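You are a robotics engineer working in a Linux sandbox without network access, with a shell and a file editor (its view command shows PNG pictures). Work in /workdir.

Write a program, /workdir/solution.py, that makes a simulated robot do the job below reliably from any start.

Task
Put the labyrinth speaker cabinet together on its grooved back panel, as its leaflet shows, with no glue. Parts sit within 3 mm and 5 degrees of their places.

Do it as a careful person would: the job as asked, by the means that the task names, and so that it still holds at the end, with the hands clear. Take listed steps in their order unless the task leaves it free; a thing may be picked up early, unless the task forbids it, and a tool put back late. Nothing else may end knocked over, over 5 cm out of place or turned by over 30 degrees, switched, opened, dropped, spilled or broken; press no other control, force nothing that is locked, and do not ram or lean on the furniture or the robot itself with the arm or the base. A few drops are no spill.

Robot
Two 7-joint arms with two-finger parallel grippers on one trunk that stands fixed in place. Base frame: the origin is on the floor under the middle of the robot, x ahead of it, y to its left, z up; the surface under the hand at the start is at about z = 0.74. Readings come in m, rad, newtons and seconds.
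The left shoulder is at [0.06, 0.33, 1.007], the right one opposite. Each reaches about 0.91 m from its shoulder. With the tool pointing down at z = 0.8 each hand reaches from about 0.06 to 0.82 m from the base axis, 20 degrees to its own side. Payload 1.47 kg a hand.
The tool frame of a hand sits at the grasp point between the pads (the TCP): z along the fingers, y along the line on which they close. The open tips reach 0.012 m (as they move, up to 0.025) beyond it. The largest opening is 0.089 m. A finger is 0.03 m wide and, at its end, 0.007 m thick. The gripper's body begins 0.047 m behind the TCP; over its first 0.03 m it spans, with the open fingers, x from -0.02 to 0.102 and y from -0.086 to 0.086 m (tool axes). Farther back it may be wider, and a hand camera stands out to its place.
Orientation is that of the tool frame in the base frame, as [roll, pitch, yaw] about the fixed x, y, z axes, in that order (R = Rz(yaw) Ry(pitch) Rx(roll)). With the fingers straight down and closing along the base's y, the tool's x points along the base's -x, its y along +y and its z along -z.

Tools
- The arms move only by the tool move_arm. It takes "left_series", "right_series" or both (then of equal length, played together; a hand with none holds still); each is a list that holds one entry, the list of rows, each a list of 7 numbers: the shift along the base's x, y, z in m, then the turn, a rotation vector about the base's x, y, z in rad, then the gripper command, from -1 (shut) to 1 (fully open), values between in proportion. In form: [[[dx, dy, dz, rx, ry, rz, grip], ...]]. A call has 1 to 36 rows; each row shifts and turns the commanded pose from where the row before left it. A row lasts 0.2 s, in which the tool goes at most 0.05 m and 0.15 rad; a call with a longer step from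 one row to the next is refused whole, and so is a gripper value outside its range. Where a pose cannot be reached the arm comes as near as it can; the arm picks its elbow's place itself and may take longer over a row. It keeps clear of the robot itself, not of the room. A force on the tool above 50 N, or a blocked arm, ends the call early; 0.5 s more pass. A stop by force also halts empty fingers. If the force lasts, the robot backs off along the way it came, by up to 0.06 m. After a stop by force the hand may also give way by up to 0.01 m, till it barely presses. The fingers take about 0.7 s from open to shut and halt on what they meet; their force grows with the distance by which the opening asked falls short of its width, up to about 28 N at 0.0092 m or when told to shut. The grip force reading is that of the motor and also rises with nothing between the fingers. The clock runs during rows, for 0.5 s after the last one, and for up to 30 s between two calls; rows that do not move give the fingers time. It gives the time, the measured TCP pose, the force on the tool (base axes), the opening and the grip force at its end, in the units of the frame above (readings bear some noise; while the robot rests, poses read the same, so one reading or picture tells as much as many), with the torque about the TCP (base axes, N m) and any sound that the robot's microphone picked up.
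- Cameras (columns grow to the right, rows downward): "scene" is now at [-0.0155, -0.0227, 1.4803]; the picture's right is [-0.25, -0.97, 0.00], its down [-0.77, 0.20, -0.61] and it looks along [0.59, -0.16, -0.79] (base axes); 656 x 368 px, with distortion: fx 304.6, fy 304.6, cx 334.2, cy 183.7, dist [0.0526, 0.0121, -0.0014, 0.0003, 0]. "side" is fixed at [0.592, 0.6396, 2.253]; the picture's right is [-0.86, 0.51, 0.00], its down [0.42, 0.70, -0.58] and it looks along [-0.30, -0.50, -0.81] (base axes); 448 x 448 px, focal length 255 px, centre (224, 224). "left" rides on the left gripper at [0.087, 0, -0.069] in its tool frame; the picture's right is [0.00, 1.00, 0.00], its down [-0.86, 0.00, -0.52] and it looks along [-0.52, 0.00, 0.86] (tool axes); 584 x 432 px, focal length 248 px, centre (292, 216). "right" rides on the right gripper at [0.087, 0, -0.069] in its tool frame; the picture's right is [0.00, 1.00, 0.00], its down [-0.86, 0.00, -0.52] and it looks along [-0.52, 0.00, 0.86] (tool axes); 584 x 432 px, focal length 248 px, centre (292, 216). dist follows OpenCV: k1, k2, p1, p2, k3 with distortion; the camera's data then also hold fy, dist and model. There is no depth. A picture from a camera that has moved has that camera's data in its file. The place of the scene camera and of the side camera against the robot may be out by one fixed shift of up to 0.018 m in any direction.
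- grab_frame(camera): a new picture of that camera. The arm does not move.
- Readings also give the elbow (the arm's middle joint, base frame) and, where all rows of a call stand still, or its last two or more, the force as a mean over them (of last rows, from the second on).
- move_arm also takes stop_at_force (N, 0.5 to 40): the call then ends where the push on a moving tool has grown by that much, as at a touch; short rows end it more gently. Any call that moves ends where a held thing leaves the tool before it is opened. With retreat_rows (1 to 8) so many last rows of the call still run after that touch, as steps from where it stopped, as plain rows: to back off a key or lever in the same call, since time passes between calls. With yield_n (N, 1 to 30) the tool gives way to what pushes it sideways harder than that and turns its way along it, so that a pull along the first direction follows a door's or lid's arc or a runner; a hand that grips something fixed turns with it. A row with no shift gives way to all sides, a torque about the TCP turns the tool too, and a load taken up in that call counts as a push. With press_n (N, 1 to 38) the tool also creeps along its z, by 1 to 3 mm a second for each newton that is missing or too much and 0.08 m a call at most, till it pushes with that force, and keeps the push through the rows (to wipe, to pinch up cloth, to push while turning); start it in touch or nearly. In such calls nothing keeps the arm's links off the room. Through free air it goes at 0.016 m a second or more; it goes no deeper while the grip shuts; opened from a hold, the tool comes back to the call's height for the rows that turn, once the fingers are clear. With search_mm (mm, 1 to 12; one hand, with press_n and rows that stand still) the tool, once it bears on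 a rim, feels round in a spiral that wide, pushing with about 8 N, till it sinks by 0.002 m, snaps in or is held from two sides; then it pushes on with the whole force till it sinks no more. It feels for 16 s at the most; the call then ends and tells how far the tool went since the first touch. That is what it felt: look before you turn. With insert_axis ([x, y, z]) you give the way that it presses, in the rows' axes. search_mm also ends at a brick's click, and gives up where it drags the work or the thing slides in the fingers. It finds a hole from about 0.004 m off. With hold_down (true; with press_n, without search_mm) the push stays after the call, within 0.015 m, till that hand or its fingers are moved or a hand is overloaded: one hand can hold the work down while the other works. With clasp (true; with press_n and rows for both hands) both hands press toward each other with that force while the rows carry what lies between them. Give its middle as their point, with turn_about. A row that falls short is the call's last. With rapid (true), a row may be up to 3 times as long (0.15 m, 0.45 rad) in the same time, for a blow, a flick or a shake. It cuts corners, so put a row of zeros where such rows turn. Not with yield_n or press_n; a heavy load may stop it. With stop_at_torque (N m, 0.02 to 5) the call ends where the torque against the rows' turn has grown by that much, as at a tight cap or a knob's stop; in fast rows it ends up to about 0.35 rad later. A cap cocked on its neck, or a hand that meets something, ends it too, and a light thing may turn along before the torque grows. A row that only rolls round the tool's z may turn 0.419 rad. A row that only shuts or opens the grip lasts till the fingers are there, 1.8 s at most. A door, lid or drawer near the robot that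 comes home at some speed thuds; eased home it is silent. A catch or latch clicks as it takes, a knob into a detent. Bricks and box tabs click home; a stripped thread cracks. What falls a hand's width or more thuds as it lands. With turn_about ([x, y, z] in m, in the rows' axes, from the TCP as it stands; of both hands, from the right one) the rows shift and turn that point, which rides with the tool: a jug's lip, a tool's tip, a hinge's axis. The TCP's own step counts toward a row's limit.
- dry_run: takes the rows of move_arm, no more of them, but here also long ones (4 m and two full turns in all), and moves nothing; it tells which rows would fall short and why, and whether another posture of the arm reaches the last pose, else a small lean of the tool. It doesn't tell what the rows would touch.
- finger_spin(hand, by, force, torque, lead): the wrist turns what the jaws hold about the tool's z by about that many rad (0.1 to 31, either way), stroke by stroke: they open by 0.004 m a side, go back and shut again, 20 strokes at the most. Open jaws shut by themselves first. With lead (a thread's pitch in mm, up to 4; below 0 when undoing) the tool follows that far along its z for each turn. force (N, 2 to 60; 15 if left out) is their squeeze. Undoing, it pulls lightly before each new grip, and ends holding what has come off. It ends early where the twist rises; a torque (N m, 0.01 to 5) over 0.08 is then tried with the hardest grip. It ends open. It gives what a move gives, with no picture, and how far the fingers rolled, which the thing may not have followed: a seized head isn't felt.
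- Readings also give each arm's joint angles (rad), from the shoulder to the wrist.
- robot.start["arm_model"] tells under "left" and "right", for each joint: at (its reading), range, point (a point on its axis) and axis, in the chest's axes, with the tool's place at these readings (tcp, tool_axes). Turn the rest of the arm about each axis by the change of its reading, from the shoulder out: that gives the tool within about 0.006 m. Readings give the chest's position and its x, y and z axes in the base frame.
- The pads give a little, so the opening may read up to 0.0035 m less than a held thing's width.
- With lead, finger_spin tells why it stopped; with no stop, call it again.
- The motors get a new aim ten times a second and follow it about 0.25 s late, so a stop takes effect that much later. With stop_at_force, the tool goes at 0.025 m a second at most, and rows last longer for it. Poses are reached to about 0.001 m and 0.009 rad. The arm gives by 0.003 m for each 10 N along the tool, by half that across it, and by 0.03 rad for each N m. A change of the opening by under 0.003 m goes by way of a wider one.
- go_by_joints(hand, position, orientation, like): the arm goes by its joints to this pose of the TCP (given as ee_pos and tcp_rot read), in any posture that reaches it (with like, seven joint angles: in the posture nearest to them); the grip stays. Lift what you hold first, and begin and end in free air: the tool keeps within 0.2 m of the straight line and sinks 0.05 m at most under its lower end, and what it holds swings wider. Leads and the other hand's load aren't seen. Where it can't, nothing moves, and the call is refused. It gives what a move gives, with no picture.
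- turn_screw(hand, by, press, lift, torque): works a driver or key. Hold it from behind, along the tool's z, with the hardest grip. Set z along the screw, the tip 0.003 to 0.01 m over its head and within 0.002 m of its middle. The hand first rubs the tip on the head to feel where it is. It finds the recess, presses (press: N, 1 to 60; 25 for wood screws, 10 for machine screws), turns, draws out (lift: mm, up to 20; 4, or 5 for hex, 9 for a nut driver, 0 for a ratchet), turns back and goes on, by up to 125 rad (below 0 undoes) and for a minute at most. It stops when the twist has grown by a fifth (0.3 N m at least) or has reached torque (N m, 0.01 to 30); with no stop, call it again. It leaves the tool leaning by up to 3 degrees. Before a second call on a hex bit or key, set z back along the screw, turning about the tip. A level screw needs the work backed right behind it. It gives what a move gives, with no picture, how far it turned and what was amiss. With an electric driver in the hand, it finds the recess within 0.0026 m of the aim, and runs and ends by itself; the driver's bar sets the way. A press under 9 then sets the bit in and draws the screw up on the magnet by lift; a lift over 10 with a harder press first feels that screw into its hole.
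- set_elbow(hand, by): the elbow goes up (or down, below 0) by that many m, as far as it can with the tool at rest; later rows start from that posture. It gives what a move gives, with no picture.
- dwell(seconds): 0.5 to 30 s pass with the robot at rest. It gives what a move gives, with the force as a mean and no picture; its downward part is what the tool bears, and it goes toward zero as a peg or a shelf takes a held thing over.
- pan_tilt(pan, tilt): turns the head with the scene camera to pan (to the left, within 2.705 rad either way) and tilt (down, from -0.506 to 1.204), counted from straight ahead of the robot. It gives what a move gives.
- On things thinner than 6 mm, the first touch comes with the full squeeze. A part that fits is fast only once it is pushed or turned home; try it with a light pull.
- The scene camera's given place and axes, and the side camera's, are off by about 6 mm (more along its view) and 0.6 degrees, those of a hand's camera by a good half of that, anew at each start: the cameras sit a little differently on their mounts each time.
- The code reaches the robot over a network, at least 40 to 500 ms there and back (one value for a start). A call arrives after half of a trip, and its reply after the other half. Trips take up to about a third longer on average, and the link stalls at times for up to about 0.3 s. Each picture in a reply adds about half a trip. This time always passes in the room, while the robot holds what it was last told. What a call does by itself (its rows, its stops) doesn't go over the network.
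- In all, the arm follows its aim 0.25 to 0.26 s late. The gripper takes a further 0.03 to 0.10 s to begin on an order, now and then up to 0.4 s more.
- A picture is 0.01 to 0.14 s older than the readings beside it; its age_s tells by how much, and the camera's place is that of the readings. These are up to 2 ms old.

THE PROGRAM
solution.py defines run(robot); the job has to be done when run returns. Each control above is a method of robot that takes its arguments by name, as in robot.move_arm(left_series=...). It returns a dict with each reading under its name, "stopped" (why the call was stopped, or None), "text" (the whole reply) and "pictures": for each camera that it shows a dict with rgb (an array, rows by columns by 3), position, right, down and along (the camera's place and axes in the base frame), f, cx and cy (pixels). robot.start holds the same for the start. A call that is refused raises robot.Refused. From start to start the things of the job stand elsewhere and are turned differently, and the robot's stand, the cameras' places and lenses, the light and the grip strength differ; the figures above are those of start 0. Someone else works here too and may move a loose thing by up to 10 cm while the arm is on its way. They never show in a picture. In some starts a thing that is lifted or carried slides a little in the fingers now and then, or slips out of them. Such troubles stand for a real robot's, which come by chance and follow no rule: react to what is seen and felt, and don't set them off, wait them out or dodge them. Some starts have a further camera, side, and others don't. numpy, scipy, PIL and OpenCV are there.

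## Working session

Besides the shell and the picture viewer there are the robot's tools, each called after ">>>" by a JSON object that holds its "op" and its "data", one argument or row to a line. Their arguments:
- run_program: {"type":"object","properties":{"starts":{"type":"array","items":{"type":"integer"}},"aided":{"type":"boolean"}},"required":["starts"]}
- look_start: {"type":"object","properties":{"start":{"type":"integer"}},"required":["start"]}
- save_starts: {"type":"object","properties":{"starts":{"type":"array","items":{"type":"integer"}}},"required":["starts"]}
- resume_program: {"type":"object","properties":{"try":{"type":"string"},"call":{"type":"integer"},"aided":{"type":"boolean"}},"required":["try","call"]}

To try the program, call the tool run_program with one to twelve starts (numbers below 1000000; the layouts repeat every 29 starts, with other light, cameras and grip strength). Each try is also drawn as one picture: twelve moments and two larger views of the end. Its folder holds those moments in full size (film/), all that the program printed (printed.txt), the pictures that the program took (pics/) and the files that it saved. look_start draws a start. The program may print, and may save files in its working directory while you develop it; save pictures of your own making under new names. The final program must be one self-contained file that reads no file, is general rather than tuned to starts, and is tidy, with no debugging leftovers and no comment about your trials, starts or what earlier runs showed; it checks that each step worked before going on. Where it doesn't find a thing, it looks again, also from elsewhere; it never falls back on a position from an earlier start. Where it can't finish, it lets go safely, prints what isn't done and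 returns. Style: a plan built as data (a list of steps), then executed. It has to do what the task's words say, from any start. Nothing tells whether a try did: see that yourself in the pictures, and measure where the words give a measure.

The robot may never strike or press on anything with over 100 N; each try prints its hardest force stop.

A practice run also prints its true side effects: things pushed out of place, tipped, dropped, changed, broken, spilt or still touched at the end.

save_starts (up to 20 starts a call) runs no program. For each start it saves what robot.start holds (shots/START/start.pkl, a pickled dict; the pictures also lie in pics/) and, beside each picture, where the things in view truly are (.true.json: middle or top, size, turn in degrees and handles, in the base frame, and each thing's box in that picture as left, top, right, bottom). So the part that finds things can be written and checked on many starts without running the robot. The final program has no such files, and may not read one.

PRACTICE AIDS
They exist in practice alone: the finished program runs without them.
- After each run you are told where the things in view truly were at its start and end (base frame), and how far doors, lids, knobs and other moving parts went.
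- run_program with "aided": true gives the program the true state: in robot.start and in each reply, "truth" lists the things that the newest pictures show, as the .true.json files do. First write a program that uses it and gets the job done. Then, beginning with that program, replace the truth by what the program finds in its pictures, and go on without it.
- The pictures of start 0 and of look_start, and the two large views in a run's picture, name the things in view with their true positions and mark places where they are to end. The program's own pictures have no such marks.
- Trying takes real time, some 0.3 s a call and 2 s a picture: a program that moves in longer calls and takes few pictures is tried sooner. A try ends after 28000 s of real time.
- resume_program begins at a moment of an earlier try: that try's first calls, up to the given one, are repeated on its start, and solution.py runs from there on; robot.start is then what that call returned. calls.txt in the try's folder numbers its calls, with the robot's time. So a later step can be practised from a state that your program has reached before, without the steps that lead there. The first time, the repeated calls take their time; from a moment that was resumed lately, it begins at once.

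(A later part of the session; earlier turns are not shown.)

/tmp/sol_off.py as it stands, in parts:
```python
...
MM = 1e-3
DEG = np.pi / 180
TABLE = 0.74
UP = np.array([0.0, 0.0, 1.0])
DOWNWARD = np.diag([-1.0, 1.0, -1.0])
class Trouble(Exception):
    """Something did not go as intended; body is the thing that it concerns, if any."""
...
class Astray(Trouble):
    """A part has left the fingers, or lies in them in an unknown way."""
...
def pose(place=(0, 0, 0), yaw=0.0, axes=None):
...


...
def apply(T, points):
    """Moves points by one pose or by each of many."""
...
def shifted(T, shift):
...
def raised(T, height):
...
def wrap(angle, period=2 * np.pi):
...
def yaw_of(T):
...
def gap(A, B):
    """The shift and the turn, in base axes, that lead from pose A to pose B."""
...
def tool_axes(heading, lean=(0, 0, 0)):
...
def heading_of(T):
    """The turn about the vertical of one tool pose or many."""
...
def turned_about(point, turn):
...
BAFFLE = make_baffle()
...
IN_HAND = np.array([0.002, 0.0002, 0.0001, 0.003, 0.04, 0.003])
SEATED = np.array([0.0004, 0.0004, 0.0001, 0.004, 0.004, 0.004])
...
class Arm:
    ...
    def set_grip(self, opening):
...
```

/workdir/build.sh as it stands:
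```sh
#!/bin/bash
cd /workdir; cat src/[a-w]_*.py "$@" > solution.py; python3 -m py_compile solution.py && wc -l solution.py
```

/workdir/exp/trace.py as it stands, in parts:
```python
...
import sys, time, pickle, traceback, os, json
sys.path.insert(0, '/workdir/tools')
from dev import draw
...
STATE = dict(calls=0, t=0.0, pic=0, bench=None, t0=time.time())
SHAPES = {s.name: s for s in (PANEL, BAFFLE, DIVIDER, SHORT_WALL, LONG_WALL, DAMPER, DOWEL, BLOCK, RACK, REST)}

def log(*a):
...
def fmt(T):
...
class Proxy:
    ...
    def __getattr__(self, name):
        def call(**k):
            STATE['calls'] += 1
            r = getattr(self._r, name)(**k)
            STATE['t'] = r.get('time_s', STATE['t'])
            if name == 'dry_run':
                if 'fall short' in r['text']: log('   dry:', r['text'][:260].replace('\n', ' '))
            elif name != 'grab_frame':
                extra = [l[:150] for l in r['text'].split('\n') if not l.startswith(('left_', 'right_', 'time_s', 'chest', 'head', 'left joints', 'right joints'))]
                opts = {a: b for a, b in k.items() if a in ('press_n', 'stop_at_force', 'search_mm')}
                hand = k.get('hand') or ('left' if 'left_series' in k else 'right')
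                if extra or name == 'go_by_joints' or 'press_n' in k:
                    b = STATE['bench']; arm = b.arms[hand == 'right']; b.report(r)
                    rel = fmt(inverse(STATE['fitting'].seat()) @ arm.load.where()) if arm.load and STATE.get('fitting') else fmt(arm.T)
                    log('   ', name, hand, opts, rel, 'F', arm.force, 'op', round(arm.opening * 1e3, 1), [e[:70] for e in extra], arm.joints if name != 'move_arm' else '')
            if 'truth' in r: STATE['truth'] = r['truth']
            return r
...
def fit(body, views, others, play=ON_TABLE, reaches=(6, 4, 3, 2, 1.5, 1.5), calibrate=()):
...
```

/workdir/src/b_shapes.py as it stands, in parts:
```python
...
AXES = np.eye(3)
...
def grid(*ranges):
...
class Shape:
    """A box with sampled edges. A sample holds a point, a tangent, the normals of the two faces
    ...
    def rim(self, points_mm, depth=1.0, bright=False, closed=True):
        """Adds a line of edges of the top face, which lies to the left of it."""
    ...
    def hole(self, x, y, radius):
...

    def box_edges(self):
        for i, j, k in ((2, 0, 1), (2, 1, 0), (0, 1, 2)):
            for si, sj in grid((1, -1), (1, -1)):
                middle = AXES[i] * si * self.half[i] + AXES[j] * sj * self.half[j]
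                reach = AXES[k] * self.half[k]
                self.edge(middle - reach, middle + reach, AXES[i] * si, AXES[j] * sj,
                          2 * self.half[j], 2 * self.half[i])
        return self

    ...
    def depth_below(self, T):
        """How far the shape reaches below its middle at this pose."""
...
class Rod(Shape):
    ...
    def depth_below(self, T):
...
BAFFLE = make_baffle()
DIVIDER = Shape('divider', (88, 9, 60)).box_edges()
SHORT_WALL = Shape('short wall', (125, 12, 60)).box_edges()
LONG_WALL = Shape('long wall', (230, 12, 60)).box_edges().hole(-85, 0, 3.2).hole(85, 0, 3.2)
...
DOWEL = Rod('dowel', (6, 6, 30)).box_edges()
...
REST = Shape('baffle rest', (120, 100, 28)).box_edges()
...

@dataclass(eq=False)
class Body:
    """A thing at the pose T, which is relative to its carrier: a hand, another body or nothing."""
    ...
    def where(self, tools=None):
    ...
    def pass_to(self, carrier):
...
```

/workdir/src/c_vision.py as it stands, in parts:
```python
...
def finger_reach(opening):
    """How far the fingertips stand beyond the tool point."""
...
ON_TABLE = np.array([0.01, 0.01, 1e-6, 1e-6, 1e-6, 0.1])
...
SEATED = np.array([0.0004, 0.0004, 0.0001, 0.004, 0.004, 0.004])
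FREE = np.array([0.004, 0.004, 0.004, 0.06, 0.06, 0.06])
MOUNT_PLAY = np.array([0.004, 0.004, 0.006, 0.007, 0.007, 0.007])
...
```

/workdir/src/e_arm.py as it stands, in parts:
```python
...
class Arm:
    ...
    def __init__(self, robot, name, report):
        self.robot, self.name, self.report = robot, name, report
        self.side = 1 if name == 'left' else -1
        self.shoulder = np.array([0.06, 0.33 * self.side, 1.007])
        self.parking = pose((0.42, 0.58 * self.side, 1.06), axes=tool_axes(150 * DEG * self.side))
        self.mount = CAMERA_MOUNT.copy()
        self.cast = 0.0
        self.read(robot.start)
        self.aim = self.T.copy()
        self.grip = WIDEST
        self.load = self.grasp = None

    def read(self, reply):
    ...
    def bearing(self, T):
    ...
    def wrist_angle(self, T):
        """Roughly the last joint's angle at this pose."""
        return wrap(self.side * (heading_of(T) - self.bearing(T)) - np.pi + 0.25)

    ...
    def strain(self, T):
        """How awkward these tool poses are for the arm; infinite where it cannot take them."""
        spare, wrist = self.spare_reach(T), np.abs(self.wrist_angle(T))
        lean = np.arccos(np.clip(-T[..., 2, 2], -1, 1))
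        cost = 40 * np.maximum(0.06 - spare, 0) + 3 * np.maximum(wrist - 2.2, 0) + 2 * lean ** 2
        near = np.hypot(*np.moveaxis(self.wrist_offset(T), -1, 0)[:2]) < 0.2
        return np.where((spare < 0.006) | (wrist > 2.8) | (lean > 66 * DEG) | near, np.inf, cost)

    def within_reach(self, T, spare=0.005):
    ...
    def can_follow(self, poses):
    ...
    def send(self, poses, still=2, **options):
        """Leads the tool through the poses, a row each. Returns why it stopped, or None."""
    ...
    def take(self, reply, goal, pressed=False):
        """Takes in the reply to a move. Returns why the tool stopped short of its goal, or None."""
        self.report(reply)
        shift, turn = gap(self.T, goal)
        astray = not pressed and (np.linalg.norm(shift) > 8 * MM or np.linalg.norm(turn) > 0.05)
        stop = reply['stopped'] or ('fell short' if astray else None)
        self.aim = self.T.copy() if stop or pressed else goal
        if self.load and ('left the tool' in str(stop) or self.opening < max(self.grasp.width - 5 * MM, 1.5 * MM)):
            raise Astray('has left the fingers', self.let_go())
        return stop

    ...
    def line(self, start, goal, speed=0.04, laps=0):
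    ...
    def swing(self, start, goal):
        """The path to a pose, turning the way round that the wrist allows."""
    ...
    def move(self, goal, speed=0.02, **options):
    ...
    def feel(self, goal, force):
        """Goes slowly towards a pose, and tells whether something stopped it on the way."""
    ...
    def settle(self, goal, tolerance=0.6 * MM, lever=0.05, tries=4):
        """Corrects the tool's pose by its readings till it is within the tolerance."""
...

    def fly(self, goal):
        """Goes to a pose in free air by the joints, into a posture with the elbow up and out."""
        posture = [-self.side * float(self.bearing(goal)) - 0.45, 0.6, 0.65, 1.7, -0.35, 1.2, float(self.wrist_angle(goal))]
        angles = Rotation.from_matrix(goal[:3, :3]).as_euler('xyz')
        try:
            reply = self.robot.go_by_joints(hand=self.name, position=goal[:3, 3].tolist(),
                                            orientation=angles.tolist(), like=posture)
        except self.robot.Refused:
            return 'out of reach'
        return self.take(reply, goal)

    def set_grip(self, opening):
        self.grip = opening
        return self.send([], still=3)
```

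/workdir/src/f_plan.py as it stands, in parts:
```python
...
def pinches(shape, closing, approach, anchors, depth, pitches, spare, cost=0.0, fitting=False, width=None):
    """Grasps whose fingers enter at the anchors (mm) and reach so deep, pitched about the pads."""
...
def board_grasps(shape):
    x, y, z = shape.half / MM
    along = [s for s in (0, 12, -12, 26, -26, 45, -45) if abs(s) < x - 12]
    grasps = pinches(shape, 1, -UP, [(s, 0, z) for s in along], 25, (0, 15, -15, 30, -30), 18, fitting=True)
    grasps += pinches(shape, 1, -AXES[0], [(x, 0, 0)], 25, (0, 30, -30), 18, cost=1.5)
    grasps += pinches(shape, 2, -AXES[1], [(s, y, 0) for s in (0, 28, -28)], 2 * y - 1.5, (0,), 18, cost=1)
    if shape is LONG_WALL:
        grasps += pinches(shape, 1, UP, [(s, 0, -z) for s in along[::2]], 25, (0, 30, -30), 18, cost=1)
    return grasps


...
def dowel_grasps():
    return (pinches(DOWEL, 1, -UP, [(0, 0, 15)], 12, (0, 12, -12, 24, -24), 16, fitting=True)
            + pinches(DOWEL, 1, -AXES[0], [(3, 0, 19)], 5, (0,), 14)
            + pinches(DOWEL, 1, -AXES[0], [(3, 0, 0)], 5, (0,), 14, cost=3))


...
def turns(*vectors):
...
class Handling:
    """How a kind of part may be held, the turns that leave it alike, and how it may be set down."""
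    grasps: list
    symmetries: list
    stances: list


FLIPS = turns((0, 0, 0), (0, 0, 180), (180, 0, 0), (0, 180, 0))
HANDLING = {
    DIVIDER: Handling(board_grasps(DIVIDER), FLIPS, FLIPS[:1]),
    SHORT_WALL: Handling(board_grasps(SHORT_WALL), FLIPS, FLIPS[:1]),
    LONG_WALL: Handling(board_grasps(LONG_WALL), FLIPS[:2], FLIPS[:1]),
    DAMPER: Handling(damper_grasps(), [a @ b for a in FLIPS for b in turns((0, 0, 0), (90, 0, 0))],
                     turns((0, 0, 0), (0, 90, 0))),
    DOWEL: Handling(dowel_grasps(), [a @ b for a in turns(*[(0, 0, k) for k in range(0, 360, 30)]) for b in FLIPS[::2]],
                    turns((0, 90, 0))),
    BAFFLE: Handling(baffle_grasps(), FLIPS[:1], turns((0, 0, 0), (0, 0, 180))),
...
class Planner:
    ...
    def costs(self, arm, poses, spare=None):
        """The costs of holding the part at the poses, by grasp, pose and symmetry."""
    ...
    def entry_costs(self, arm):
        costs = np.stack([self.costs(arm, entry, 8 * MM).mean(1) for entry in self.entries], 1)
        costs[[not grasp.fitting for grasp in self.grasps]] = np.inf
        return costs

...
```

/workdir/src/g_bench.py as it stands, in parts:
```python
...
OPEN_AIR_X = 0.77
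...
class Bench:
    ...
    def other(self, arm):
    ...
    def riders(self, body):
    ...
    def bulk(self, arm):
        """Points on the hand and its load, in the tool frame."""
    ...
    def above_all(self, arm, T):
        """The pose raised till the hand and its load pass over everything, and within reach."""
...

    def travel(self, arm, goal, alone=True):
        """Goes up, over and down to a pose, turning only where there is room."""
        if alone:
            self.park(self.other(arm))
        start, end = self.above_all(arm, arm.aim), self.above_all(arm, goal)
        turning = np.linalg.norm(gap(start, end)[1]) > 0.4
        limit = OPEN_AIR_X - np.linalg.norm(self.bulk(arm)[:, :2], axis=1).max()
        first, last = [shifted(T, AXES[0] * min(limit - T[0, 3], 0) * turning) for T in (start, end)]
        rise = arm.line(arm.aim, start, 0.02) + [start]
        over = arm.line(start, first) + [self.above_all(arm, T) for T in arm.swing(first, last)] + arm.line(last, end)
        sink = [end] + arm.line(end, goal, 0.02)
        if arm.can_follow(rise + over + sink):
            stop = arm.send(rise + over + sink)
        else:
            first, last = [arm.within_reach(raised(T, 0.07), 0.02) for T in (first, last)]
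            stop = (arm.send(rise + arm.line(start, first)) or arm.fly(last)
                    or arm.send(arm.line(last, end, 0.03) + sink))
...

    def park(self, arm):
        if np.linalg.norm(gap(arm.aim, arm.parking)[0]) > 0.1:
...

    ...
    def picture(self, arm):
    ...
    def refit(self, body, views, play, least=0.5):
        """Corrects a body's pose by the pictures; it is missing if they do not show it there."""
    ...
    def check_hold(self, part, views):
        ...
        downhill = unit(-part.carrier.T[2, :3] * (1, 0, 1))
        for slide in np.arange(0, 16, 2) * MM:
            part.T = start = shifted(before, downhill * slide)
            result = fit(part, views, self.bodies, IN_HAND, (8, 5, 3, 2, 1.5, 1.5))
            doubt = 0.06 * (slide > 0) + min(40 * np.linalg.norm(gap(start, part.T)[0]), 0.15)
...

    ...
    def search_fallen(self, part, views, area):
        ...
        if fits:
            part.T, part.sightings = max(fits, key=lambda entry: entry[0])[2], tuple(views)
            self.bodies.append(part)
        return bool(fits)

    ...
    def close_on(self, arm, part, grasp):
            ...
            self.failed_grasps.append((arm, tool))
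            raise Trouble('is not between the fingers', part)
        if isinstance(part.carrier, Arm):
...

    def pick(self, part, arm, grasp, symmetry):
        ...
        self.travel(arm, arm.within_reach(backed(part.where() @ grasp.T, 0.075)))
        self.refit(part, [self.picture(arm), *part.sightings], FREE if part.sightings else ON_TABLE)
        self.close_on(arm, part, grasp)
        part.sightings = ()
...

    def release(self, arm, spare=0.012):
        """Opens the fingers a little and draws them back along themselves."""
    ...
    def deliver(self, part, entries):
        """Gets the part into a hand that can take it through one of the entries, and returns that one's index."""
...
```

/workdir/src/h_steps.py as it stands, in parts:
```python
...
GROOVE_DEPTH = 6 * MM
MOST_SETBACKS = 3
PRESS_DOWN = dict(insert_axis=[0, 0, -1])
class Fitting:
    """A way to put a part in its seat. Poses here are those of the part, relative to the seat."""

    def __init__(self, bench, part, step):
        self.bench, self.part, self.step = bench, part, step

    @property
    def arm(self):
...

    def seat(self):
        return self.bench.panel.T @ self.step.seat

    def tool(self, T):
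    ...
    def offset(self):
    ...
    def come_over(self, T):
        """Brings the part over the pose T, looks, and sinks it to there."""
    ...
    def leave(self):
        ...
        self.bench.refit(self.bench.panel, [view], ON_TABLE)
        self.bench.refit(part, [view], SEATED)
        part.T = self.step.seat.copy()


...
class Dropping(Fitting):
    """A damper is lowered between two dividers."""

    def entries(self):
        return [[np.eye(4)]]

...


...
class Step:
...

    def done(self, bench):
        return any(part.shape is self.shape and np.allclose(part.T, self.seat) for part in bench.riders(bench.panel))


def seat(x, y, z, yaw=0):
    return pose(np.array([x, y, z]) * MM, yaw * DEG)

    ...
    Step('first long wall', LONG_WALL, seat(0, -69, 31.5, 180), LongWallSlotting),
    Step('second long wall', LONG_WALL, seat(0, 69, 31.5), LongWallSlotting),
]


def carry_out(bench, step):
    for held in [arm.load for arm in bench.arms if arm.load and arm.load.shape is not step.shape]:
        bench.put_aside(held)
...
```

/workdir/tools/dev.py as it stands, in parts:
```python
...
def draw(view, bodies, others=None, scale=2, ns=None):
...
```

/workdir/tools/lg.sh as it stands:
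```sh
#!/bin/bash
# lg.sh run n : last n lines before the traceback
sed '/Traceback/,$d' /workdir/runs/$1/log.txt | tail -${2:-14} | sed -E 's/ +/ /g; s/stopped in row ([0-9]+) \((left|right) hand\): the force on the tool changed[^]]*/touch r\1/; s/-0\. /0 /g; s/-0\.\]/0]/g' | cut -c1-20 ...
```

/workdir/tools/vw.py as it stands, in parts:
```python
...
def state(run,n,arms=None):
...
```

```bash
cd /workdir && cat > tools/ed.py <<'EOF'
def sub(p, a, b, n=1):
    p='/workdir/'+p; s=open(p).read(); assert s.count(a)>=1, (p,a); open(p,'w').write(s.replace(a,b) if n==0 else s.replace(a,b,n))
def between(p, a, b, new):
    p='/workdir/'+p; s=open(p).read(); i=s.index(a); j=s.index(b,i) if b else len(s); open(p,'w').write(s[:i]+new+s[j:])
EOF
python - <<'EOF'
import sys; sys.path.insert(0,'/workdir/tools')
from ed import *
sub('src/b_shapes.py','''    def box_edges(self):
        for i, j, k in ((2, 0, 1), (2, 1, 0), (0, 1, 2)):
            for si, sj in grid((1, -1), (1, -1)):
                middle = AXES[i] * si * self.half[i] + AXES[j] * sj * self.half[j]
''','''    def box_edges(self, bevel=0.0):
        for i, j, k in ((2, 0, 1), (2, 1, 0), (0, 1, 2)):
            for si, sj in grid((1, -1), (1, -1)):
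                middle = (AXES[i] * si + AXES[j] * sj) * (self.half - bevel * MM)
''')
sub('src/b_shapes.py',"(88, 9, 60)).box_edges()","(88, 9, 60)).box_edges(0.25)")
sub('src/b_shapes.py',"(125, 12, 60)).box_edges()","(125, 12, 60)).box_edges(0.2)")
sub('src/f_plan.py','''    grasps += pinches(shape, 2, -AXES[1], [(s, y, 0) for s in (0, 28, -28)], 2 * y - 1.5, (0,), 18, cost=1)
''','''    flat = [(s, y, 0) for s in (0, 28, -28)]
    for depth, pitches, cost in ((2 * y - 1.5, (0,), 1), (2 * y - 4, (0,), 2), (2 * y - 6.5, (20, -20), 3)):
        grasps += pinches(shape, 2, -AXES[1], flat, depth, pitches, 16, cost)
''')
sub('src/f_plan.py','''            + pinches(DOWEL, 1, -AXES[0], [(3, 0, 0)], 5, (0,), 14, cost=3))''','''            + pinches(DOWEL, 1, -AXES[0], [(3, 0, 0)], 5, (0,), 14, cost=3)
            + pinches(DOWEL, 2, -AXES[0], [(3, 0, 0)], 5, (0,), 14, cost=3))''')
p='src/e_arm.py'
sub(p,"pose((0.42, 0.58 * self.side, 1.06)","pose((0.5, 0.6 * self.side, 1.03)")
sub(p,"- np.pi + 0.25)","- np.pi + 0.1)")
sub(p,"(wrist > 2.8)","(wrist > 2.65)")
sub(p,"np.maximum(wrist - 2.2, 0)","np.maximum(wrist - 2.1, 0)")
between(p,"    def fly(self, goal):","    def set_grip",'''    def at_ease(self):
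        """Whether the elbow is up and a little out, so that all joints have room."""
        return -0.5 < self.joints[2] < 1.0

    def fly(self, goal):
        """Goes by the joints, through free air, into an easy posture at the pose or else on the way there."""
        ahead = pose((0.55, 0.25 * self.side, 1.0), axes=DOWNWARD)
        ahead[:3, :3] = tool_axes(heading_of(goal) + self.bearing(ahead) - self.bearing(goal))
        for T in (goal, ahead, self.parking):
            posture = [-self.side * self.bearing(T) - 0.3, 0.6, 0.4, 1.7, -0.2, 1.2, self.wrist_angle(T)]
            try:
                return self.take(self.robot.go_by_joints(
                    hand=self.name, position=T[:3, 3].tolist(), like=[float(angle) for angle in posture],
                    orientation=Rotation.from_matrix(T[:3, :3]).as_euler('xyz').tolist()), T)
            except self.robot.Refused:
                continue
        return None

''')
p='src/g_bench.py'
between(p,"    def travel(self","    def park(",'''    def route(self, arm, goal):
        """The paths up, over and down to a pose, which turn only where there is room."""
        start, end = self.above_all(arm, arm.aim), self.above_all(arm, goal)
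        turning = np.linalg.norm(gap(start, end)[1]) > 0.4
        limit = OPEN_AIR_X - np.linalg.norm(self.bulk(arm)[:, :2], axis=1).max()
        first, last = [shifted(T, AXES[0] * min(limit - T[0, 3], 0) * turning) for T in (start, end)]
        rise = arm.line(arm.aim, start, 0.02) + [start] + arm.line(start, first)
        over = [self.above_all(arm, T) for T in arm.swing(first, last)] or [last]
        return rise, over, arm.line(last, end) + [end] + arm.line(end, goal, 0.02)

    def travel(self, arm, goal, alone=True):
        if alone:
            self.park(self.other(arm))
        rise, over, sink = self.route(arm, goal)
        stop = None
        if not (arm.at_ease() or arm.load) or not arm.can_follow(rise + over + sink):
            first, last = [arm.within_reach(raised(T, max(0.98 - T[2, 3], 0)), 0.02) for T in (rise[-1], over[-1])]
            stop = arm.send(rise + arm.line(rise[-1], first)) or arm.fly(last)
            rise, over, sink = self.route(arm, goal)
        stop = stop or arm.send(rise + over + sink)
        if stop:
            self.failed_grasps.append((arm, goal))
            raise Trouble(f'the {arm.name} arm did not get there: {stop}')

''')
sub(p,'''            part.T, part.sightings = max(fits, key=lambda entry: entry[0])[2], tuple(views)
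''','''            part.T, part.sightings = max(fits, key=lambda entry: entry[0])[2], tuple(views)
            part.T[2, 3] = max(part.T[2, 3], TABLE + shape.depth_below(part.T))
''')
p='src/h_steps.py'
sub(p,'''        self.bench.refit(part, [view], SEATED)
        part.T = self.step.seat.copy()
''','''        self.bench.refit(part, [view], self.play)
        if not self.step.done(self.bench):
            part.pass_to(None)
            raise Trouble('does not sit in its place', part)
''')
sub(p,'''relative to the seat."""
''','''relative to the seat."""
    play = SEATED
''')
sub(p,'''    """A damper is lowered between two dividers."""
''','''    """A damper is lowered between two dividers."""
    play = SEATED * (4, 4, 2, 2, 2, 8)
''')
between(p,"    def done(self","def seat(",'''    def done(self, bench):
        errors = [gap(self.seat, part.T) for part in bench.riders(bench.panel) if part.shape is self.shape]
        return any(np.linalg.norm(shift) < 2.4 * MM and np.linalg.norm(turn) < 4 * DEG for shift, turn in errors)


''')
sub('exp/trace.py',"            r = getattr(self._r, name)(**k)\n","""            try: r = getattr(self._r, name)(**k)
            except self.Refused as e:
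                STATE['calls'] -= 1; log('   REFUSED', name, str(e)[:250]); raise
""")
EOF
cat > exp/x2.py <<'EOF'


MOUTH = Shape('mouth', (44, 12, 60)).rim([(-22, -6), (22, -6)], 0.06, closed=False).rim([(22, 6), (-22, 6)], 0.06, closed=False).hole(0, 0, 3.2)
SHAPES['mouth'] = MOUTH

def assemble(bench):
    step = Step('dowel', DOWEL, seat(-85, 69, 61.5 + 15), Fitting)
    part = min([b for b in bench.bodies if b.shape is DOWEL], key=lambda b: b.where()[0, 3])
    f = Fitting(bench, part, step)
    HANDLING[DOWEL].grasps = HANDLING[DOWEL].grasps[:2]
    bench.deliver(part, [[f.seat()]])
    arm = f.arm
    T = f.tool(np.eye(4)); off = wrap(heading_of(T) - yaw_of(bench.panel.T), np.pi)
    part.T = part.T @ pose(yaw=off); log('heading off', off, wrap(heading_of(f.tool(np.eye(4))) - yaw_of(bench.panel.T), np.pi))
    f.come_over(np.eye(4))
    for h in (0.012, 0.007, 0.004):
        arm.move(f.tool(pose((0, 0, h))), 0.01)
        v = bench.picture(arm)
        others = [b for b in bench.bodies if b.shape is not LONG_WALL]
        mouth = Body(MOUTH, seat(-85, 69, 31.5), bench.panel)
        fit(mouth, [v], others, np.array([.002, .002, 1e-6, 1e-6, 1e-6, .003]), (4, 3, 2, 1.5))
        fit(part, [v], others, np.array([.002, .001, 1e-6, .02, .03, 1e-6]), (4, 3, 2, 1.5))
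        log('in hand', fmt(part.T))
    step.seat = shifted(step.seat, mouth.T[:3, 3] * (1, 1, 0) - step.seat[:3, 3] * (1, 1, 0))
    for x, y in [(0, 0), (.5, 0), (1, 0), (1.6, 0), (-.5, 0), (-1, 0), (-1.6, 0), (0, -.5), (0, -1), (0, -1.6), (0, .5), (0, 1), (0, 1.6), (0, 0)]:
        arm.settle(f.tool(pose((x * MM, y * MM, 0.002))), 0.25 * MM, 0.02)
        o0 = f.offset()[:3, 3] * 1e3
        hit = arm.feel(raised(arm.aim, -0.007), 2)
        with np.printoptions(precision=2): log('PECK', x, y, o0, f.offset()[:3, 3] * 1e3, hit, arm.force)
        arm.move(raised(arm.aim, 0.002 - f.offset()[2, 3]), 0.004)
    v = bench.picture(arm)
    fit(bench.panel, [v], bench.bodies); fit(part, [v], others, np.array([.002, .001, 1e-6, .02, .03, 1e-6]), (4, 3, 2, 1.5))
EOF
./build.sh exp/trace.py exp/x2.py; ls runs/015_start6/state* runs/015_start0/state* | grep _9; ls /workdir/runs/015_start0/state_*_9.pkl > exp/resume.txt; tail -2 runs/015_start0/calls.txt
```

```text
1815 solution.py
runs/015_start0/state_0347_9.pkl
runs/015_start6/state_0306_9.pkl
346 531.5 s move_arm
347 531.6 s grab_frame
```

>>> {"op": "resume_program", "data": {
  "try": "015_start0",
  "call": 347
}}

```text
start 0: the program ran to its end; ended at 556 s after 14 calls; force stops 0; side effects: lb dowel3 is still touched; picture: runs/017_start0/film.png
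truly, at the start (base frame, m): grooved back panel middle [0.498, -0.093, 0.747], turned -26.0 degrees; long wall middle [0.781, 0.288, 0.778], turned -68.0 degrees; long wall middle [0.744, 0.274, 0.778], turned -68.0 degrees; short wall middle [0.706, 0.259, 0.778], turned -68.0 degrees; short wall middle [0.669, 0.244, 0.778], turned -68.0 degrees; walnut divider middle [0.632, 0.229, 0.778], turned -68.0 degrees; walnut divider middle [0.595, 0.215, 0.778], turned -68.0 degrees; walnut divider middle [0.558, 0.2, 0.778], turned -68.0 degrees; foam damper middle [0.735, 0.003, 0.763], turned 159.0 degrees; foam damper middle [0.514, 0.1, 0.763], turned -142.0 degrees; short dowel middle [0.756, -0.167, 0.764], turned -106.0 degrees; short dowel middle [0.746, -0.202, 0.764], turned -106.0 degrees; short dowel middle [0.735, -0.236, 0.764], turned -106.0 degrees; short dowel middle [0.725, -0.271, 0.764], turned -106.0 degrees; bamboo baffle middle [0.589, -0.308, 0.774], turned -84.0 degrees; panel rest middle [0.588, -0.303, 0.754], turned -84.0 degrees
truly, at the end (base frame, m): grooved back panel middle [0.494, -0.091, 0.747], turned -26.0 degrees; long wall middle [0.524, -0.029, 0.779], turned -26.0 degrees; long wall middle [0.464, -0.153, 0.779], turned -26.0 degrees; short wall middle [0.592, -0.139, 0.779], turned 64.0 degrees; short wall middle [0.396, -0.044, 0.779], turned -116.0 degrees; walnut divider middle [0.542, -0.135, 0.779], turned -116.0 degrees; walnut divider middle [0.513, -0.08, 0.779], turned -116.0 degrees; walnut divider middle [0.452, -0.091, 0.779], turned -116.0 degrees; foam damper middle [0.527, -0.108, 0.778], turned 155.0 degrees; foam damper middle [0.483, -0.085, 0.778], turned 154.0 degrees; short dowel middle [0.446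, 0.007, 0.844], turned 124.0 degrees; bamboo baffle middle [0.56, -0.337, 0.774], turned -150.0 degrees; black banana plug middle [0.53, 0.605, 0.746], turned -90.0 degrees; blue banana plug middle [0.53, 0.565, 0.746], turned -90.0 degrees; black banana plug middle [0.53, 0.645, 0.746], turned -90.0 degrees; blue banana plug middle [0.53, 0.525, 0.746], turned -90.0 degrees
check_hold(self.part, [view])
    ~~~~~~~~~~~~~~~~~~~~~^^^^^^^^^^^^^^^^^^^
  File "solution.py", line 1753, in g
    r = f(self, *a, **k); return r
  File "solution.py", line 1251, in check_hold
    raise Astray('has moved in the fingers', part)
<run_path>.Astray: the dowel has moved in the fingers
```

```bash
cd /workdir && tools/lg.sh 017_start0 8; cat > tools/crop.py <<'EOF'
"""crop.py run n:x0,y0,x1,y1[r] ... scale"""
import sys; sys.path.insert(0,'/workdir/tools')
from vw import *
ims=[]; sc=int(sys.argv[-1])
for a in sys.argv[1:-1]:
    if 'start' in a: run=a; continue
    raw=a.endswith('r'); n,box=a.rstrip('r').split(':'); x0,y0,x1,y1=[int(k)*sc for k in box.split(',')]
    v,B,_=state(run,int(n)); ims.append(draw(v,[] if raw else B,scale=sc)[y0:y1,x0:x1])
h=max(i.shape[0] for i in ims)
cv2.imwrite('/workdir/view/z.png',np.hstack([np.pad(i,((0,h-i.shape[0]),(0,4),(0,0))) for i in ims]))
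EOF
python tools/crop.py 017_start0 1:220,190,360,330 2:220,190,360,330 2:220,190,360,330r 4
```

```text
[ 347 0s 466r] pick dowel right at [ 725.2 -270.9 764. ] [0 0. 73.8] grasp [ 0. 0. 27.2] [180. 0. 180.] spare 0.056 wrist -1.62
[ 352 541s 472r] fit dowel v[1] r5 sup 0.92/37 moved [1.3 0.4 0. ] [0. 0. 0.] 
[ 357 548s 477r] holds 5.8 F [ 0. -0.1 0. ] q [ 0.2 0.9 -0.1 1.2 0.1 1. -1.8]
[ 358 550s 479r] move enter 0 value 0.0
[ 358 550s 479r] heading off 8.881784197001252e-15 0.0
[ 361 556s 487r] hold dowel v[2] moved [0. 0. 0.] [0. 0. 0.] raised sup 0.00
```

View /workdir/view/z.png

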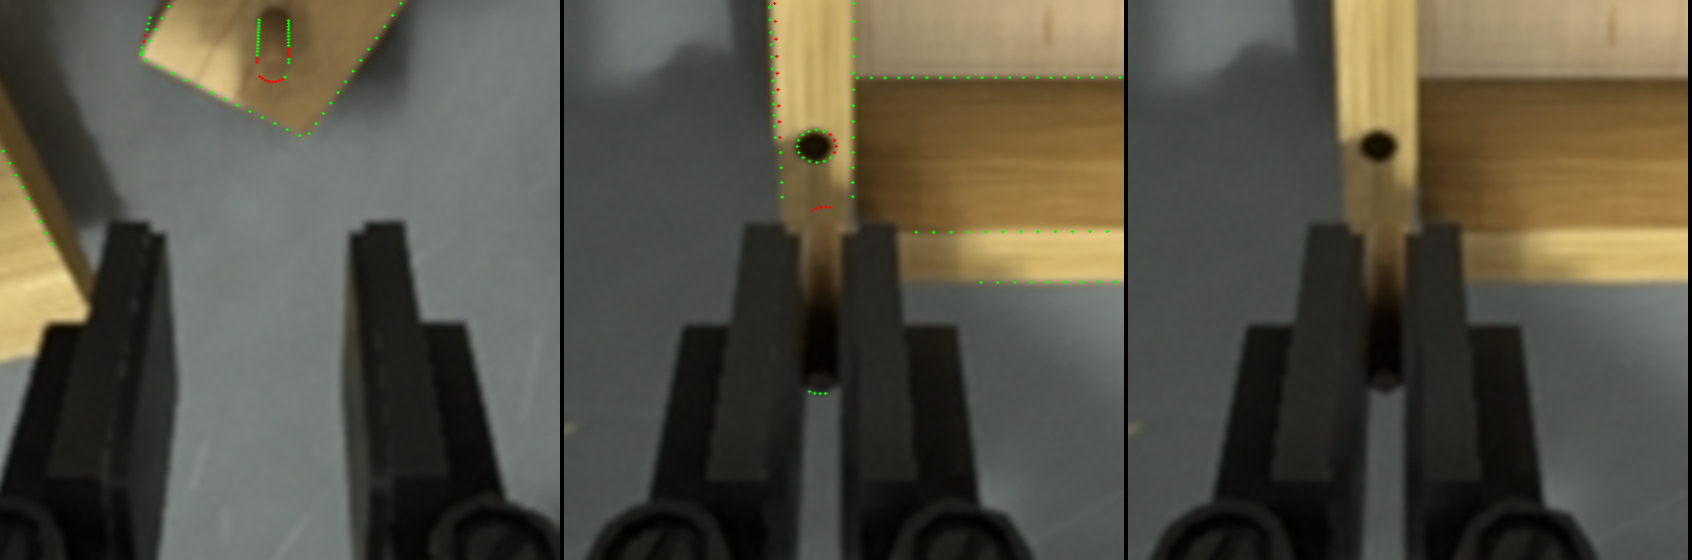

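```bash
cd /workdir && python - <<'EOF'
import sys; sys.path.insert(0,'/workdir/tools')
from ed import *
p='src/f_plan.py'
sub(p,'''    """How a kind of part may be held, the turns that leave it alike, and how it may be set down."""
    grasps: list
    symmetries: list
    stances: list
''','''    """How a kind of part may be held, the turns that leave it alike, and how it may be set down.
    Only the first so many of those turns serve to put it in its place."""
    grasps: list
    symmetries: list
    stances: list
    fitting_turns: int = 8
''')
sub(p,'''[a @ b for a in turns(*[(0, 0, k) for k in range(0, 360, 30)]) for b in FLIPS[::2]],
                    turns((0, 90, 0))),''','''[a @ b for a in turns(*[(0, 0, k) for k in range(0, 180, 30)]) for b in FLIPS],
                    turns((0, 90, 0)), 4),''')
sub(p,'''        costs[[not grasp.fitting for grasp in self.grasps]] = np.inf
''','''        costs[[not grasp.fitting for grasp in self.grasps]] = costs[..., self.handling.fitting_turns:] = np.inf
''')
sub('src/b_shapes.py','''DOT = ''','''MOUTH = Shape('dowel hole', (44, 12, 60)).hole(0, 0, 3.2)
MOUTH.rim([(-22, -6), (22, -6)], 0.06, closed=False).rim([(22, 6), (-22, 6)], 0.06, closed=False)
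DOT = ''')
p='src/g_bench.py'
sub(p,'''        self.refit(part, [self.picture(arm), *part.sightings], FREE if part.sightings else ON_TABLE)
''','''        view = self.picture(arm)
        if part.carrier:
            self.refit(part.carrier, [view], ON_TABLE)
        if not (part.carrier and part.shape is DOWEL):
            self.refit(part, [view, *part.sightings], FREE if part.sightings else ON_TABLE)
''')
sub(p,"raise Trouble('is not between the fingers', part)","raise Astray('is not between the fingers', part)")
p='src/h_steps.py'
sub(p,'''@dataclass(eq=False)
class Step:''','''class Pegging(Fitting):
    """A dowel enters its hole leaning along the wall, slides to the hole's rim, and is set upright.
    Stations: along (mm), pitch (degrees)."""
    depth = 18 * MM
    stations = ((-2, 16), (0.7, 16), (0.3, 0), (0, 0))

    def tilted(self, side, station, height):
        along, pitch = station
        corner = DOWEL.half * (side, 0, -1)
        return pose((side * along * MM, 0, self.depth + height)) @ turned_about(corner, (0, side * pitch * DEG, 0))

    def entries(self):
        return [[self.tilted(side, self.stations[0], 0), self.tilted(side, self.stations[-1], 0)] for side in (1, -1)]

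    def tip_height(self):
        T = self.offset()
        return T[2, 3] - DOWEL.depth_below(T) + DOWEL.half[2] - self.depth

    def look(self):
        bench, view = self.bench, self.bench.picture(self.arm)
        bench.refit(bench.panel, [view], ON_TABLE)
        mouth = Body(MOUTH, pose(np.r_[self.step.seat[:2, 3], 31.5 * MM]), bench.panel)
        fit(mouth, [view], [b for b in bench.bodies if b.shape is not LONG_WALL], MOUTH_PLAY, (4, 3, 2, 1.5))
        self.place = pose(np.r_[mouth.T[:2, 3], self.step.seat[2, 3]])

    def put(self, entry):
        side, arm = (1, -1)[entry], self.arm
        self.come_over(self.tilted(side, self.stations[0], 0.015))
        for along, across in ((0, 0), (0, 0), (-1.5, 0), (1.5, 0), (0, 1), (0, -1)):
            arm.feel(self.tool(self.tilted(side, self.stations[0], 0.014)), 3)
            self.look()
            aside = pose((along * MM, across * MM, 0))
            arm.settle(self.tool(aside @ self.tilted(side, self.stations[0], 0.011)), 0.3 * MM, 0.02)
            arm.feel(self.tool(aside @ self.tilted(side, self.stations[0], -0.004)), 1.5)
            height = self.tip_height()
            log('touch', height * 1e3, fmt(self.offset()))
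            if height > 1.5 * MM:
                self.part.T = self.part.T @ pose((0, 0, -height))
            else:
                poses = [self.tool(aside @ self.tilted(side, station, height)) for station in self.stations]
                arm.aim = poses[0]
                for a, b in zip(poses, poses[1:]):
                    arm.send(arm.line(a, b, 0.006) + [b] * 2, still=0, press_n=4, **PRESS_DOWN)
                    log('   tip', self.tip_height() * 1e3)
                if self.tip_height() < -3 * MM:
                    arm.send([], still=12, press_n=8, **PRESS_DOWN)
                    log('   tip', self.tip_height() * 1e3)
                    return self.leave()
            arm.feel(raised(arm.aim, 0.008), 8)
        raise Trouble('does not take the dowel', self.bench.panel)

    def leave(self):
        arm, part = self.arm, self.part
        self.bench.release(arm, 0.01)
        part.carrier, part.T = self.bench.panel, self.place
        self.bench.picture(arm)
        arm.set_grip(0)
        top = pose(apply(self.seat(), (0, 0, DOWEL.half[2])) + UP * finger_reach(0), axes=tool_axes(heading_of(arm.T)))
        arm.move(raised(top, 0.015))
        arm.feel(raised(top, -0.01), 3); log('push', (arm.T[2, 3] - top[2, 3]) * 1e3, arm.force)
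        arm.send([], still=8, press_n=12); log('push', (arm.T[2, 3] - top[2, 3]) * 1e3, arm.force)
        arm.move(raised(arm.aim, 0.03))


@dataclass(eq=False)
class Step:''')
sub(p,'''        self.bench, self.part, self.step = bench, part, step
''','''        self.bench, self.part, self.step = bench, part, step
        self.place = step.seat
''')
sub(p,"return self.bench.panel.T @ self.step.seat","return self.bench.panel.T @ self.place")
sub(p,'''seat(0, 69, 31.5), LongWallSlotting),
''','''seat(0, 69, 31.5), LongWallSlotting),
    Step('first dowel', DOWEL, seat(-85, -69, 58.5), Pegging),
    Step('second dowel', DOWEL, seat(85, -69, 58.5), Pegging),
    Step('third dowel', DOWEL, seat(85, 69, 58.5), Pegging),
    Step('fourth dowel', DOWEL, seat(-85, 69, 58.5), Pegging),
''')
sub('src/c_vision.py',"FREE = np","MOUTH_PLAY = np.array([0.001, 0.002, 1e-6, 1e-6, 1e-6, 0.003])\nFREE = np")
sub('exp/trace.py',"RACK, REST)}","RACK, REST, MOUTH)}")
sub('src/h_steps.py',"MOST_SETBACKS = 3","MOST_SETBACKS = 0")
EOF
./build.sh exp/trace.py
```

```text
1861 solution.py
```

>>> {"op": "resume_program", "data": {
  "try": "015_start0",
  "call": 347
}}

```text
start 0: the program ran to its end; ended at 645 s after 76 calls; force stops 0; side effects: lb block is still touched; picture: runs/018_start0/film.png
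truly, at the start (base frame, m): grooved back panel middle [0.498, -0.093, 0.747], turned -26.0 degrees; long wall middle [0.781, 0.288, 0.778], turned -68.0 degrees; long wall middle [0.744, 0.274, 0.778], turned -68.0 degrees; short wall middle [0.706, 0.259, 0.778], turned -68.0 degrees; short wall middle [0.669, 0.244, 0.778], turned -68.0 degrees; walnut divider middle [0.632, 0.229, 0.778], turned -68.0 degrees; walnut divider middle [0.595, 0.215, 0.778], turned -68.0 degrees; walnut divider middle [0.558, 0.2, 0.778], turned -68.0 degrees; foam damper middle [0.735, 0.003, 0.763], turned 159.0 degrees; foam damper middle [0.514, 0.1, 0.763], turned -142.0 degrees; short dowel middle [0.756, -0.167, 0.764], turned -106.0 degrees; short dowel middle [0.746, -0.202, 0.764], turned -106.0 degrees; short dowel middle [0.735, -0.236, 0.764], turned -106.0 degrees; short dowel middle [0.725, -0.271, 0.764], turned -106.0 degrees; bamboo baffle middle [0.589, -0.308, 0.774], turned -84.0 degrees; panel rest middle [0.588, -0.303, 0.754], turned -84.0 degrees
truly, at the end (base frame, m): grooved back panel middle [0.494, -0.091, 0.747], turned -26.0 degrees; long wall middle [0.525, -0.029, 0.779], turned -26.0 degrees; long wall middle [0.465, -0.154, 0.779], turned -26.0 degrees; short wall middle [0.593, -0.138, 0.779], turned 64.0 degrees; short wall middle [0.397, -0.044, 0.779], turned -116.0 degrees; walnut divider middle [0.542, -0.135, 0.779], turned -116.0 degrees; walnut divider middle [0.513, -0.08, 0.779], turned -116.0 degrees; walnut divider middle [0.452, -0.091, 0.779], turned -116.0 degrees; foam damper middle [0.528, -0.108, 0.778], turned 155.0 degrees; foam damper middle [0.484, -0.085, 0.778], turned 154.0 degrees; short dowel middle [0.755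, -0.166, 0.764], turned -107.0 degrees; short dowel middle [0.745, -0.2, 0.764], turned -107.0 degrees; bamboo baffle middle [0.56, -0.337, 0.774], turned -150.0 degrees; dowel block middle [0.74, -0.218, 0.75], turned -107.0 degrees; panel rest middle [0.588, -0.303, 0.754], turned -84.0 degrees; leaflet middle [0.913, -0.111, 0.873], turned -89.0 degrees
third dowel: the dowel is in the way of the fingers
pick
    self.close_on(arm, part, grasp)
    ~~~~~~~~~~~~~^^^^^^^^^^^^^^^^^^
  File "solution.py", line 1792, in g
    r = f(self, *a, **k)
  File "solution.py", line 1358, in close_on
    raise Trouble('is in the way of the fingers', part)
<run_path>.Trouble: the dowel is in the way of the fingers
```

```bash
cd /workdir && tools/lg.sh 018_start0 60 | cut -c1-150
```

```text
[ 347 0s 0r] STEP first dowel
[ 347 0s 0r] pick dowel right at [ 725.2 -270.9 764. ] [0 0. 73.8] grasp [ 0. 0. 27.2] [180. 0. 180.] spare 0.056 wrist 2.04
[ 352 542s 6r] fit dowel block v[1] r5 sup 0.79/235 moved [ 0.1 0 0 ] [ 0. 0 0.] -> [ 740.3 -219.1 750. ] [0 0. 73.8]
[ 357 549s 12r] holds 5.8 F [ 0. -0.1 0. ] q [ 0.2 0.9 -0.2 1.2 0.2 1. 1.8]
[ 358 550s 14r] move enter 1 value 0.1
[ 361 556s 20r] fit back panel v[2] r5 sup 0.83/798 moved [ 0.1 0 0. ] [0 0. 0] -> [494. -91.4 747.5] [ 0 0. -25.9]
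[ 361 556s 20r] fit dowel hole v[2] r4 sup 1.00/27 moved [-0.3 -0.1 0. ] [ 0. 0 0.] 
[ 364 558s 23r] fit back panel v[3] r5 sup 0.83/779 moved [-0.3 0 0. ] [0 0. 0] -> [493.8 -91.4 747.5] [ 0 0. -25.9]
[ 364 558s 23r] fit dowel hole v[3] r4 sup 0.96/23 moved [-0.4 -0.1 0. ] [ 0. 0 0.] 
[ 370 565s 32r] move_arm right {'stop_at_force': 1.5} [-2. 1.4 16.6] [ 0.1 -15.9 -0.1] F [-0.3 0. -0.2] op 5.8 ['touch r5] 
[ 370 565s 32r] touch -1.6063491361285807 [-2. 1.4 16.6] [ 0.1 -15.9 -0.1]
[ 371 566s 34r] move_arm right {'press_n': 4} [-3.2 1.3 14.3] [ 0.2 -16.2 -0.2] F [ 2.1 -1.4 1.9] op 5.8 [] 
[ 371 566s 34r] tip -3.951631618860753
[ 372 568s 38r] move_arm right {'press_n': 4} [-1.2 -0.1 10. ] [-0.2 0 0.2] F [ 1.2 -0.1 1.7] op 5.8 [] 
[ 372 568s 38r] tip -8.0107814556762
[ 373 570s 39r] move_arm right {'press_n': 4} [-0.5 -0.4 9.6] [ 0.2 0.3 -0.2] F [-0.8 0.5 -0.1] op 5.8 [] 
[ 373 570s 39r] tip -8.420157990243828
[ 374 573s 43r] move_arm right {'press_n': 8} [0.3 0.9 1.6] [ 0.4 0.1 -0.3] F [-1.5 0.1 5.3] op 5.8 [] 
[ 374 573s 43r] tip -16.420831860654648
[ 381 582s 50r] move_arm right {'stop_at_force': 3} [ 385.9 -117.1 847.2] [179.9 0.2 -26.2] F [0.7 0.8 0.7] op 0.0 ['touch r4] 
[ 381 582s 50r] push 2.200163089312257 [0.7 0.8 0.7]
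[ 382 584s 53r] move_arm right {'press_n': 12} [ 387. -115.9 846.8] [-179.9 0.1 -26.1] F [-3.7 -0.8 11. ] op 0.0 [] 
[ 382 584s 53r] push 1.800163089312301 [-3.7 -0.8 11. ]
[ 383 585s 54r] STEP second dowel
[ 383 585s 54r] pick dowel right at [ 735.3 -236.4 764. ] [0 0. 73.8] grasp [ 3.8 0. 26.8] [180. -12. 180.] spare 0.063 wrist -1.13
[ 386 591s 61r] fit dowel block v[5] r5 sup 0.70/220 moved [0 0. 0.] [0 0. -0.6] -> [ 740.3 -219.1 750. ] [0 0. 73.2]
[ 392 599s 69r] holds 6.1 F [-0.2 0. 0.1] q [ 0.1 0.9 -0.1 1.3 0.3 0.9 -1.4]
[ 393 600s 72r] move enter 0 value 0.0
[ 396 606s 81r] fit back panel v[6] r5 sup 0.86/856 moved [0 0.5 0. ] [ 0. 0 -0.1] -> [493.7 -90.9 747.5] [ 0 0. -26.]
[ 396 606s 81r] fit dowel hole v[6] r4 sup 0.93/40 moved [ 0.1 -0.1 0 ] [ 0. 0. 0] 
[ 399 609s 85r] fit back panel v[7] r5 sup 0.87/755 moved [ 0.3 0 0. ] [ 0. 0 0.] -> [494.1 -90.9 747.5] [ 0. 0. -26.]
[ 399 609s 85r] fit dowel hole v[7] r4 sup 0.89/28 moved [0 -0.2 0 ] [ 0. 0 0] 
[ 405 615s 92r] move_arm right {'stop_at_force': 1.5} [ 1.3 0.5 16.8] [-0.3 15.8 -0.1] F [ 0. -0.7 -0.9] op 6.1 ['touch r5] 
[ 405 615s 92r] touch -1.4157547942994577 [ 1.3 0.5 16.8] [-0.3 15.8 -0.1]
[ 406 617s 93r] move_arm right {'press_n': 4} [ 2.9 0.9 14.5] [-0.3 16. -0.1] F [-2.7 0.7 2.8] op 6.1 [] 
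[ 406 617s 93r] tip -3.696390092953028
[ 407 619s 97r] move_arm right {'press_n': 4} [ 1.3 -0.9 10. ] [ 0.1 0.2 0 ] F [-2.6 0.9 1.2] op 6.1 [] 
[ 407 619s 97r] tip -8.024828055987989
[ 408 620s 98r] move_arm right {'press_n': 4} [ 0.6 0.5 10.3] [-0.3 -0.3 -0.1] F [-1.2 0.7 0.1] op 6.1 [] 
[ 408 620s 98r] tip -7.702074986416707
[ 409 623s 102r] move_arm right {'press_n': 8} [0.7 1.1 5.6] [-0.2 -0.3 -0.1] F [-3.1 -0.3 6.6] op 6.1 [] 
[ 409 623s 102r] tip -12.398932159497258
[ 416 633s 111r] move_arm right {'stop_at_force': 3} [ 539.7 -191.9 847.1] [-179.6 -0.1 -26. ] F [ 0.2 -0.2 0.3] op 0.2 ['touch r4] 
[ 416 633s 111r] push 2.1001310706939558 [ 0.2 -0.2 0.3]
[ 417 635s 114r] move_arm right {'press_n': 12} [ 541. -190.9 846.8] [-179.3 -0.4 -26. ] F [-2.6 -0.8 10.9] op 0.2 [] 
[ 417 635s 114r] push 1.8001310706939888 [-2.6 -0.8 10.9]
[ 418 636s 116r] STEP third dowel
[ 418 636s 116r] pick dowel right at [ 745.5 -201.8 764. ] [0 0. 73.2] grasp [ 3.8 0. 26.8] [180. -12. 180.] spare 0.072 wrist -0.51
[ 421 641s 119r] fit dowel block v[9] r5 sup 0.74/147 moved [-0.9 1.9 0 ] [0 0. 0.] -> [ 739.4 -217.2 750. ] [0 0. 73.3]
[ 423 645s 122r] move_arm right {'stop_at_force': 6} [ 739.9 -203.5 787.7] [179.4 -11.5 43.6] F [0.4 0. 0.7] op 21.9 ['touch r10] 
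```

```bash
cd /workdir && python - <<'EOF'
import sys; sys.path.insert(0,'/workdir/tools')
from ed import *
sub('src/e_arm.py',"        self.aim = self.T.copy() if stop or pressed else goal\n","""        there = np.linalg.norm(shift) < 1.5 * MM and np.linalg.norm(turn) < 0.015
        self.aim = goal if there and not stop and not pressed else self.T.copy()
""")
p='src/h_steps.py'
sub(p,"depth = 18 * MM","depth = 16 * MM")
sub(p,"58.5), Pegging","60.5), Pegging",0)
between(p,"        for along, across in ((0, 0), (0, 0), (-1.5","    def leave(self):\n        arm, part = self.arm, self.part\n        self.bench.release(arm, 0.01)\n        part.carrier",'''        for along, across in ((0, 0), (0, 0), (-1.5, 0), (1.5, 0), (0, 1), (0, -1)):
            def tool(station, height):
                return self.tool(pose((along * MM, across * MM, 0)) @ self.tilted(side, station, height))

            arm.feel(tool(self.stations[0], 0.014), 3)
            self.look()
            if arm.feel(tool(self.stations[0], 0.002), 1.5):
                self.part.T = self.part.T @ pose((0, 0, -self.tip_height() - 0.5 * MM))
                log('slid', self.part.T[:3, 3] * 1e3)
                arm.feel(raised(arm.aim, 0.002), 8)
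            arm.settle(tool(self.stations[0], 0.002), 0.35 * MM, 0.02)
            arm.feel(tool(self.stations[0], -0.004), 1.5)
            poses = [tool(station, self.tip_height()) for station in self.stations]
            arm.aim = poses[0]
            arm.send([T for a, b in zip(poses, poses[1:]) for T in arm.line(a, b, 0.006) + [b] * 2], still=3, press_n=4, **PRESS_DOWN)
            if self.tip_height() < -4 * MM:
                arm.send([], still=12, press_n=8, **PRESS_DOWN)
                return self.leave()
            arm.feel(raised(arm.aim, 0.008), 8)
        raise Trouble('does not take the dowel', self.bench.panel)

''')
sub(p,'''        arm.send([], still=8, press_n=12); log('push', (arm.T[2, 3] - top[2, 3]) * 1e3, arm.force)
''','''        arm.send([], still=5, press_n=8); log('push', (arm.T[2, 3] - top[2, 3]) * 1e3, arm.force)
''')
sub(p,'''@dataclass(eq=False)
class Step:''','''class Capping(Fitting):
    """The baffle comes down with its free end raised, catches the two dowels by the hand, and is laid flat."""
    depth = 14 * MM
    stations = ((2, 10), (-0.7, 10), (-0.3, 3), (0, 0))

    def tilted(self, station, height):
        along, pitch = station
        return pose((along * MM, 0, self.depth + height)) @ turned_about((0.088, 0, -0.006), (0, pitch * DEG, 0))

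    def entries(self):
        return [[self.tilted(self.stations[0], 0), np.eye(4)]]

    def heights(self):
        return apply(self.offset(), [(0.088, 0, -0.006), (-0.085, 0, -0.006)])[:, 2] + 0.006

    def put(self, entry):
        arm = self.arm
        self.come_over(self.tilted(self.stations[-1], 0.012))
        arm.feel(self.tool(self.tilted(self.stations[-1], 0.012)), 3)
        self.look()
        arm.feel(self.tool(self.tilted(self.stations[0], 0.003)), 3)
        self.look()
        arm.settle(self.tool(self.tilted(self.stations[0], 0.002)), 0.35 * MM, 0.15)
        log('settled', fmt(self.offset()))
        arm.feel(self.tool(self.tilted(self.stations[0], -0.004)), 1.5)
        log('touch', self.heights() * 1e3)
        poses = [self.tool(self.tilted(station, self.heights()[0] - self.depth)) for station in self.stations]
        arm.aim = poses[0]
        for a, b in zip(poses, poses[1:]):
            arm.send(arm.line(a, b, 0.004) + [b] * 2, still=0, press_n=4, **PRESS_DOWN)
            log('   heights', self.heights() * 1e3, arm.torque * 10)
            self.bench.picture(arm)
        arm.send([], still=12, press_n=8, **PRESS_DOWN)
        log('   heights', self.heights() * 1e3, arm.torque * 10)
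        self.bench.picture(arm)
        self.leave()


@dataclass(eq=False)
class Step:''')
sub(p,'''seat(-85, 69, 60.5), Pegging),
''','''seat(-85, 69, 60.5), Pegging),
    Step('baffle', BAFFLE, seat(0, 0, 67.5), Capping),
''')
sub('src/g_bench.py',"fit(part, views, self.bodies, IN_HAND, (8","fit(part, views, self.bodies, IN_HAND * (1, 1, 1, 5 if part.shape is BAFFLE else 1, 1, 1), (8")
sub('src/g_bench.py',"for slide in np.arange(0, 16, 2) * MM:","for slide in np.r_[0, 3:16:1.5] * MM:")
EOF
./build.sh exp/trace.py
```

```text
1899 solution.py
```

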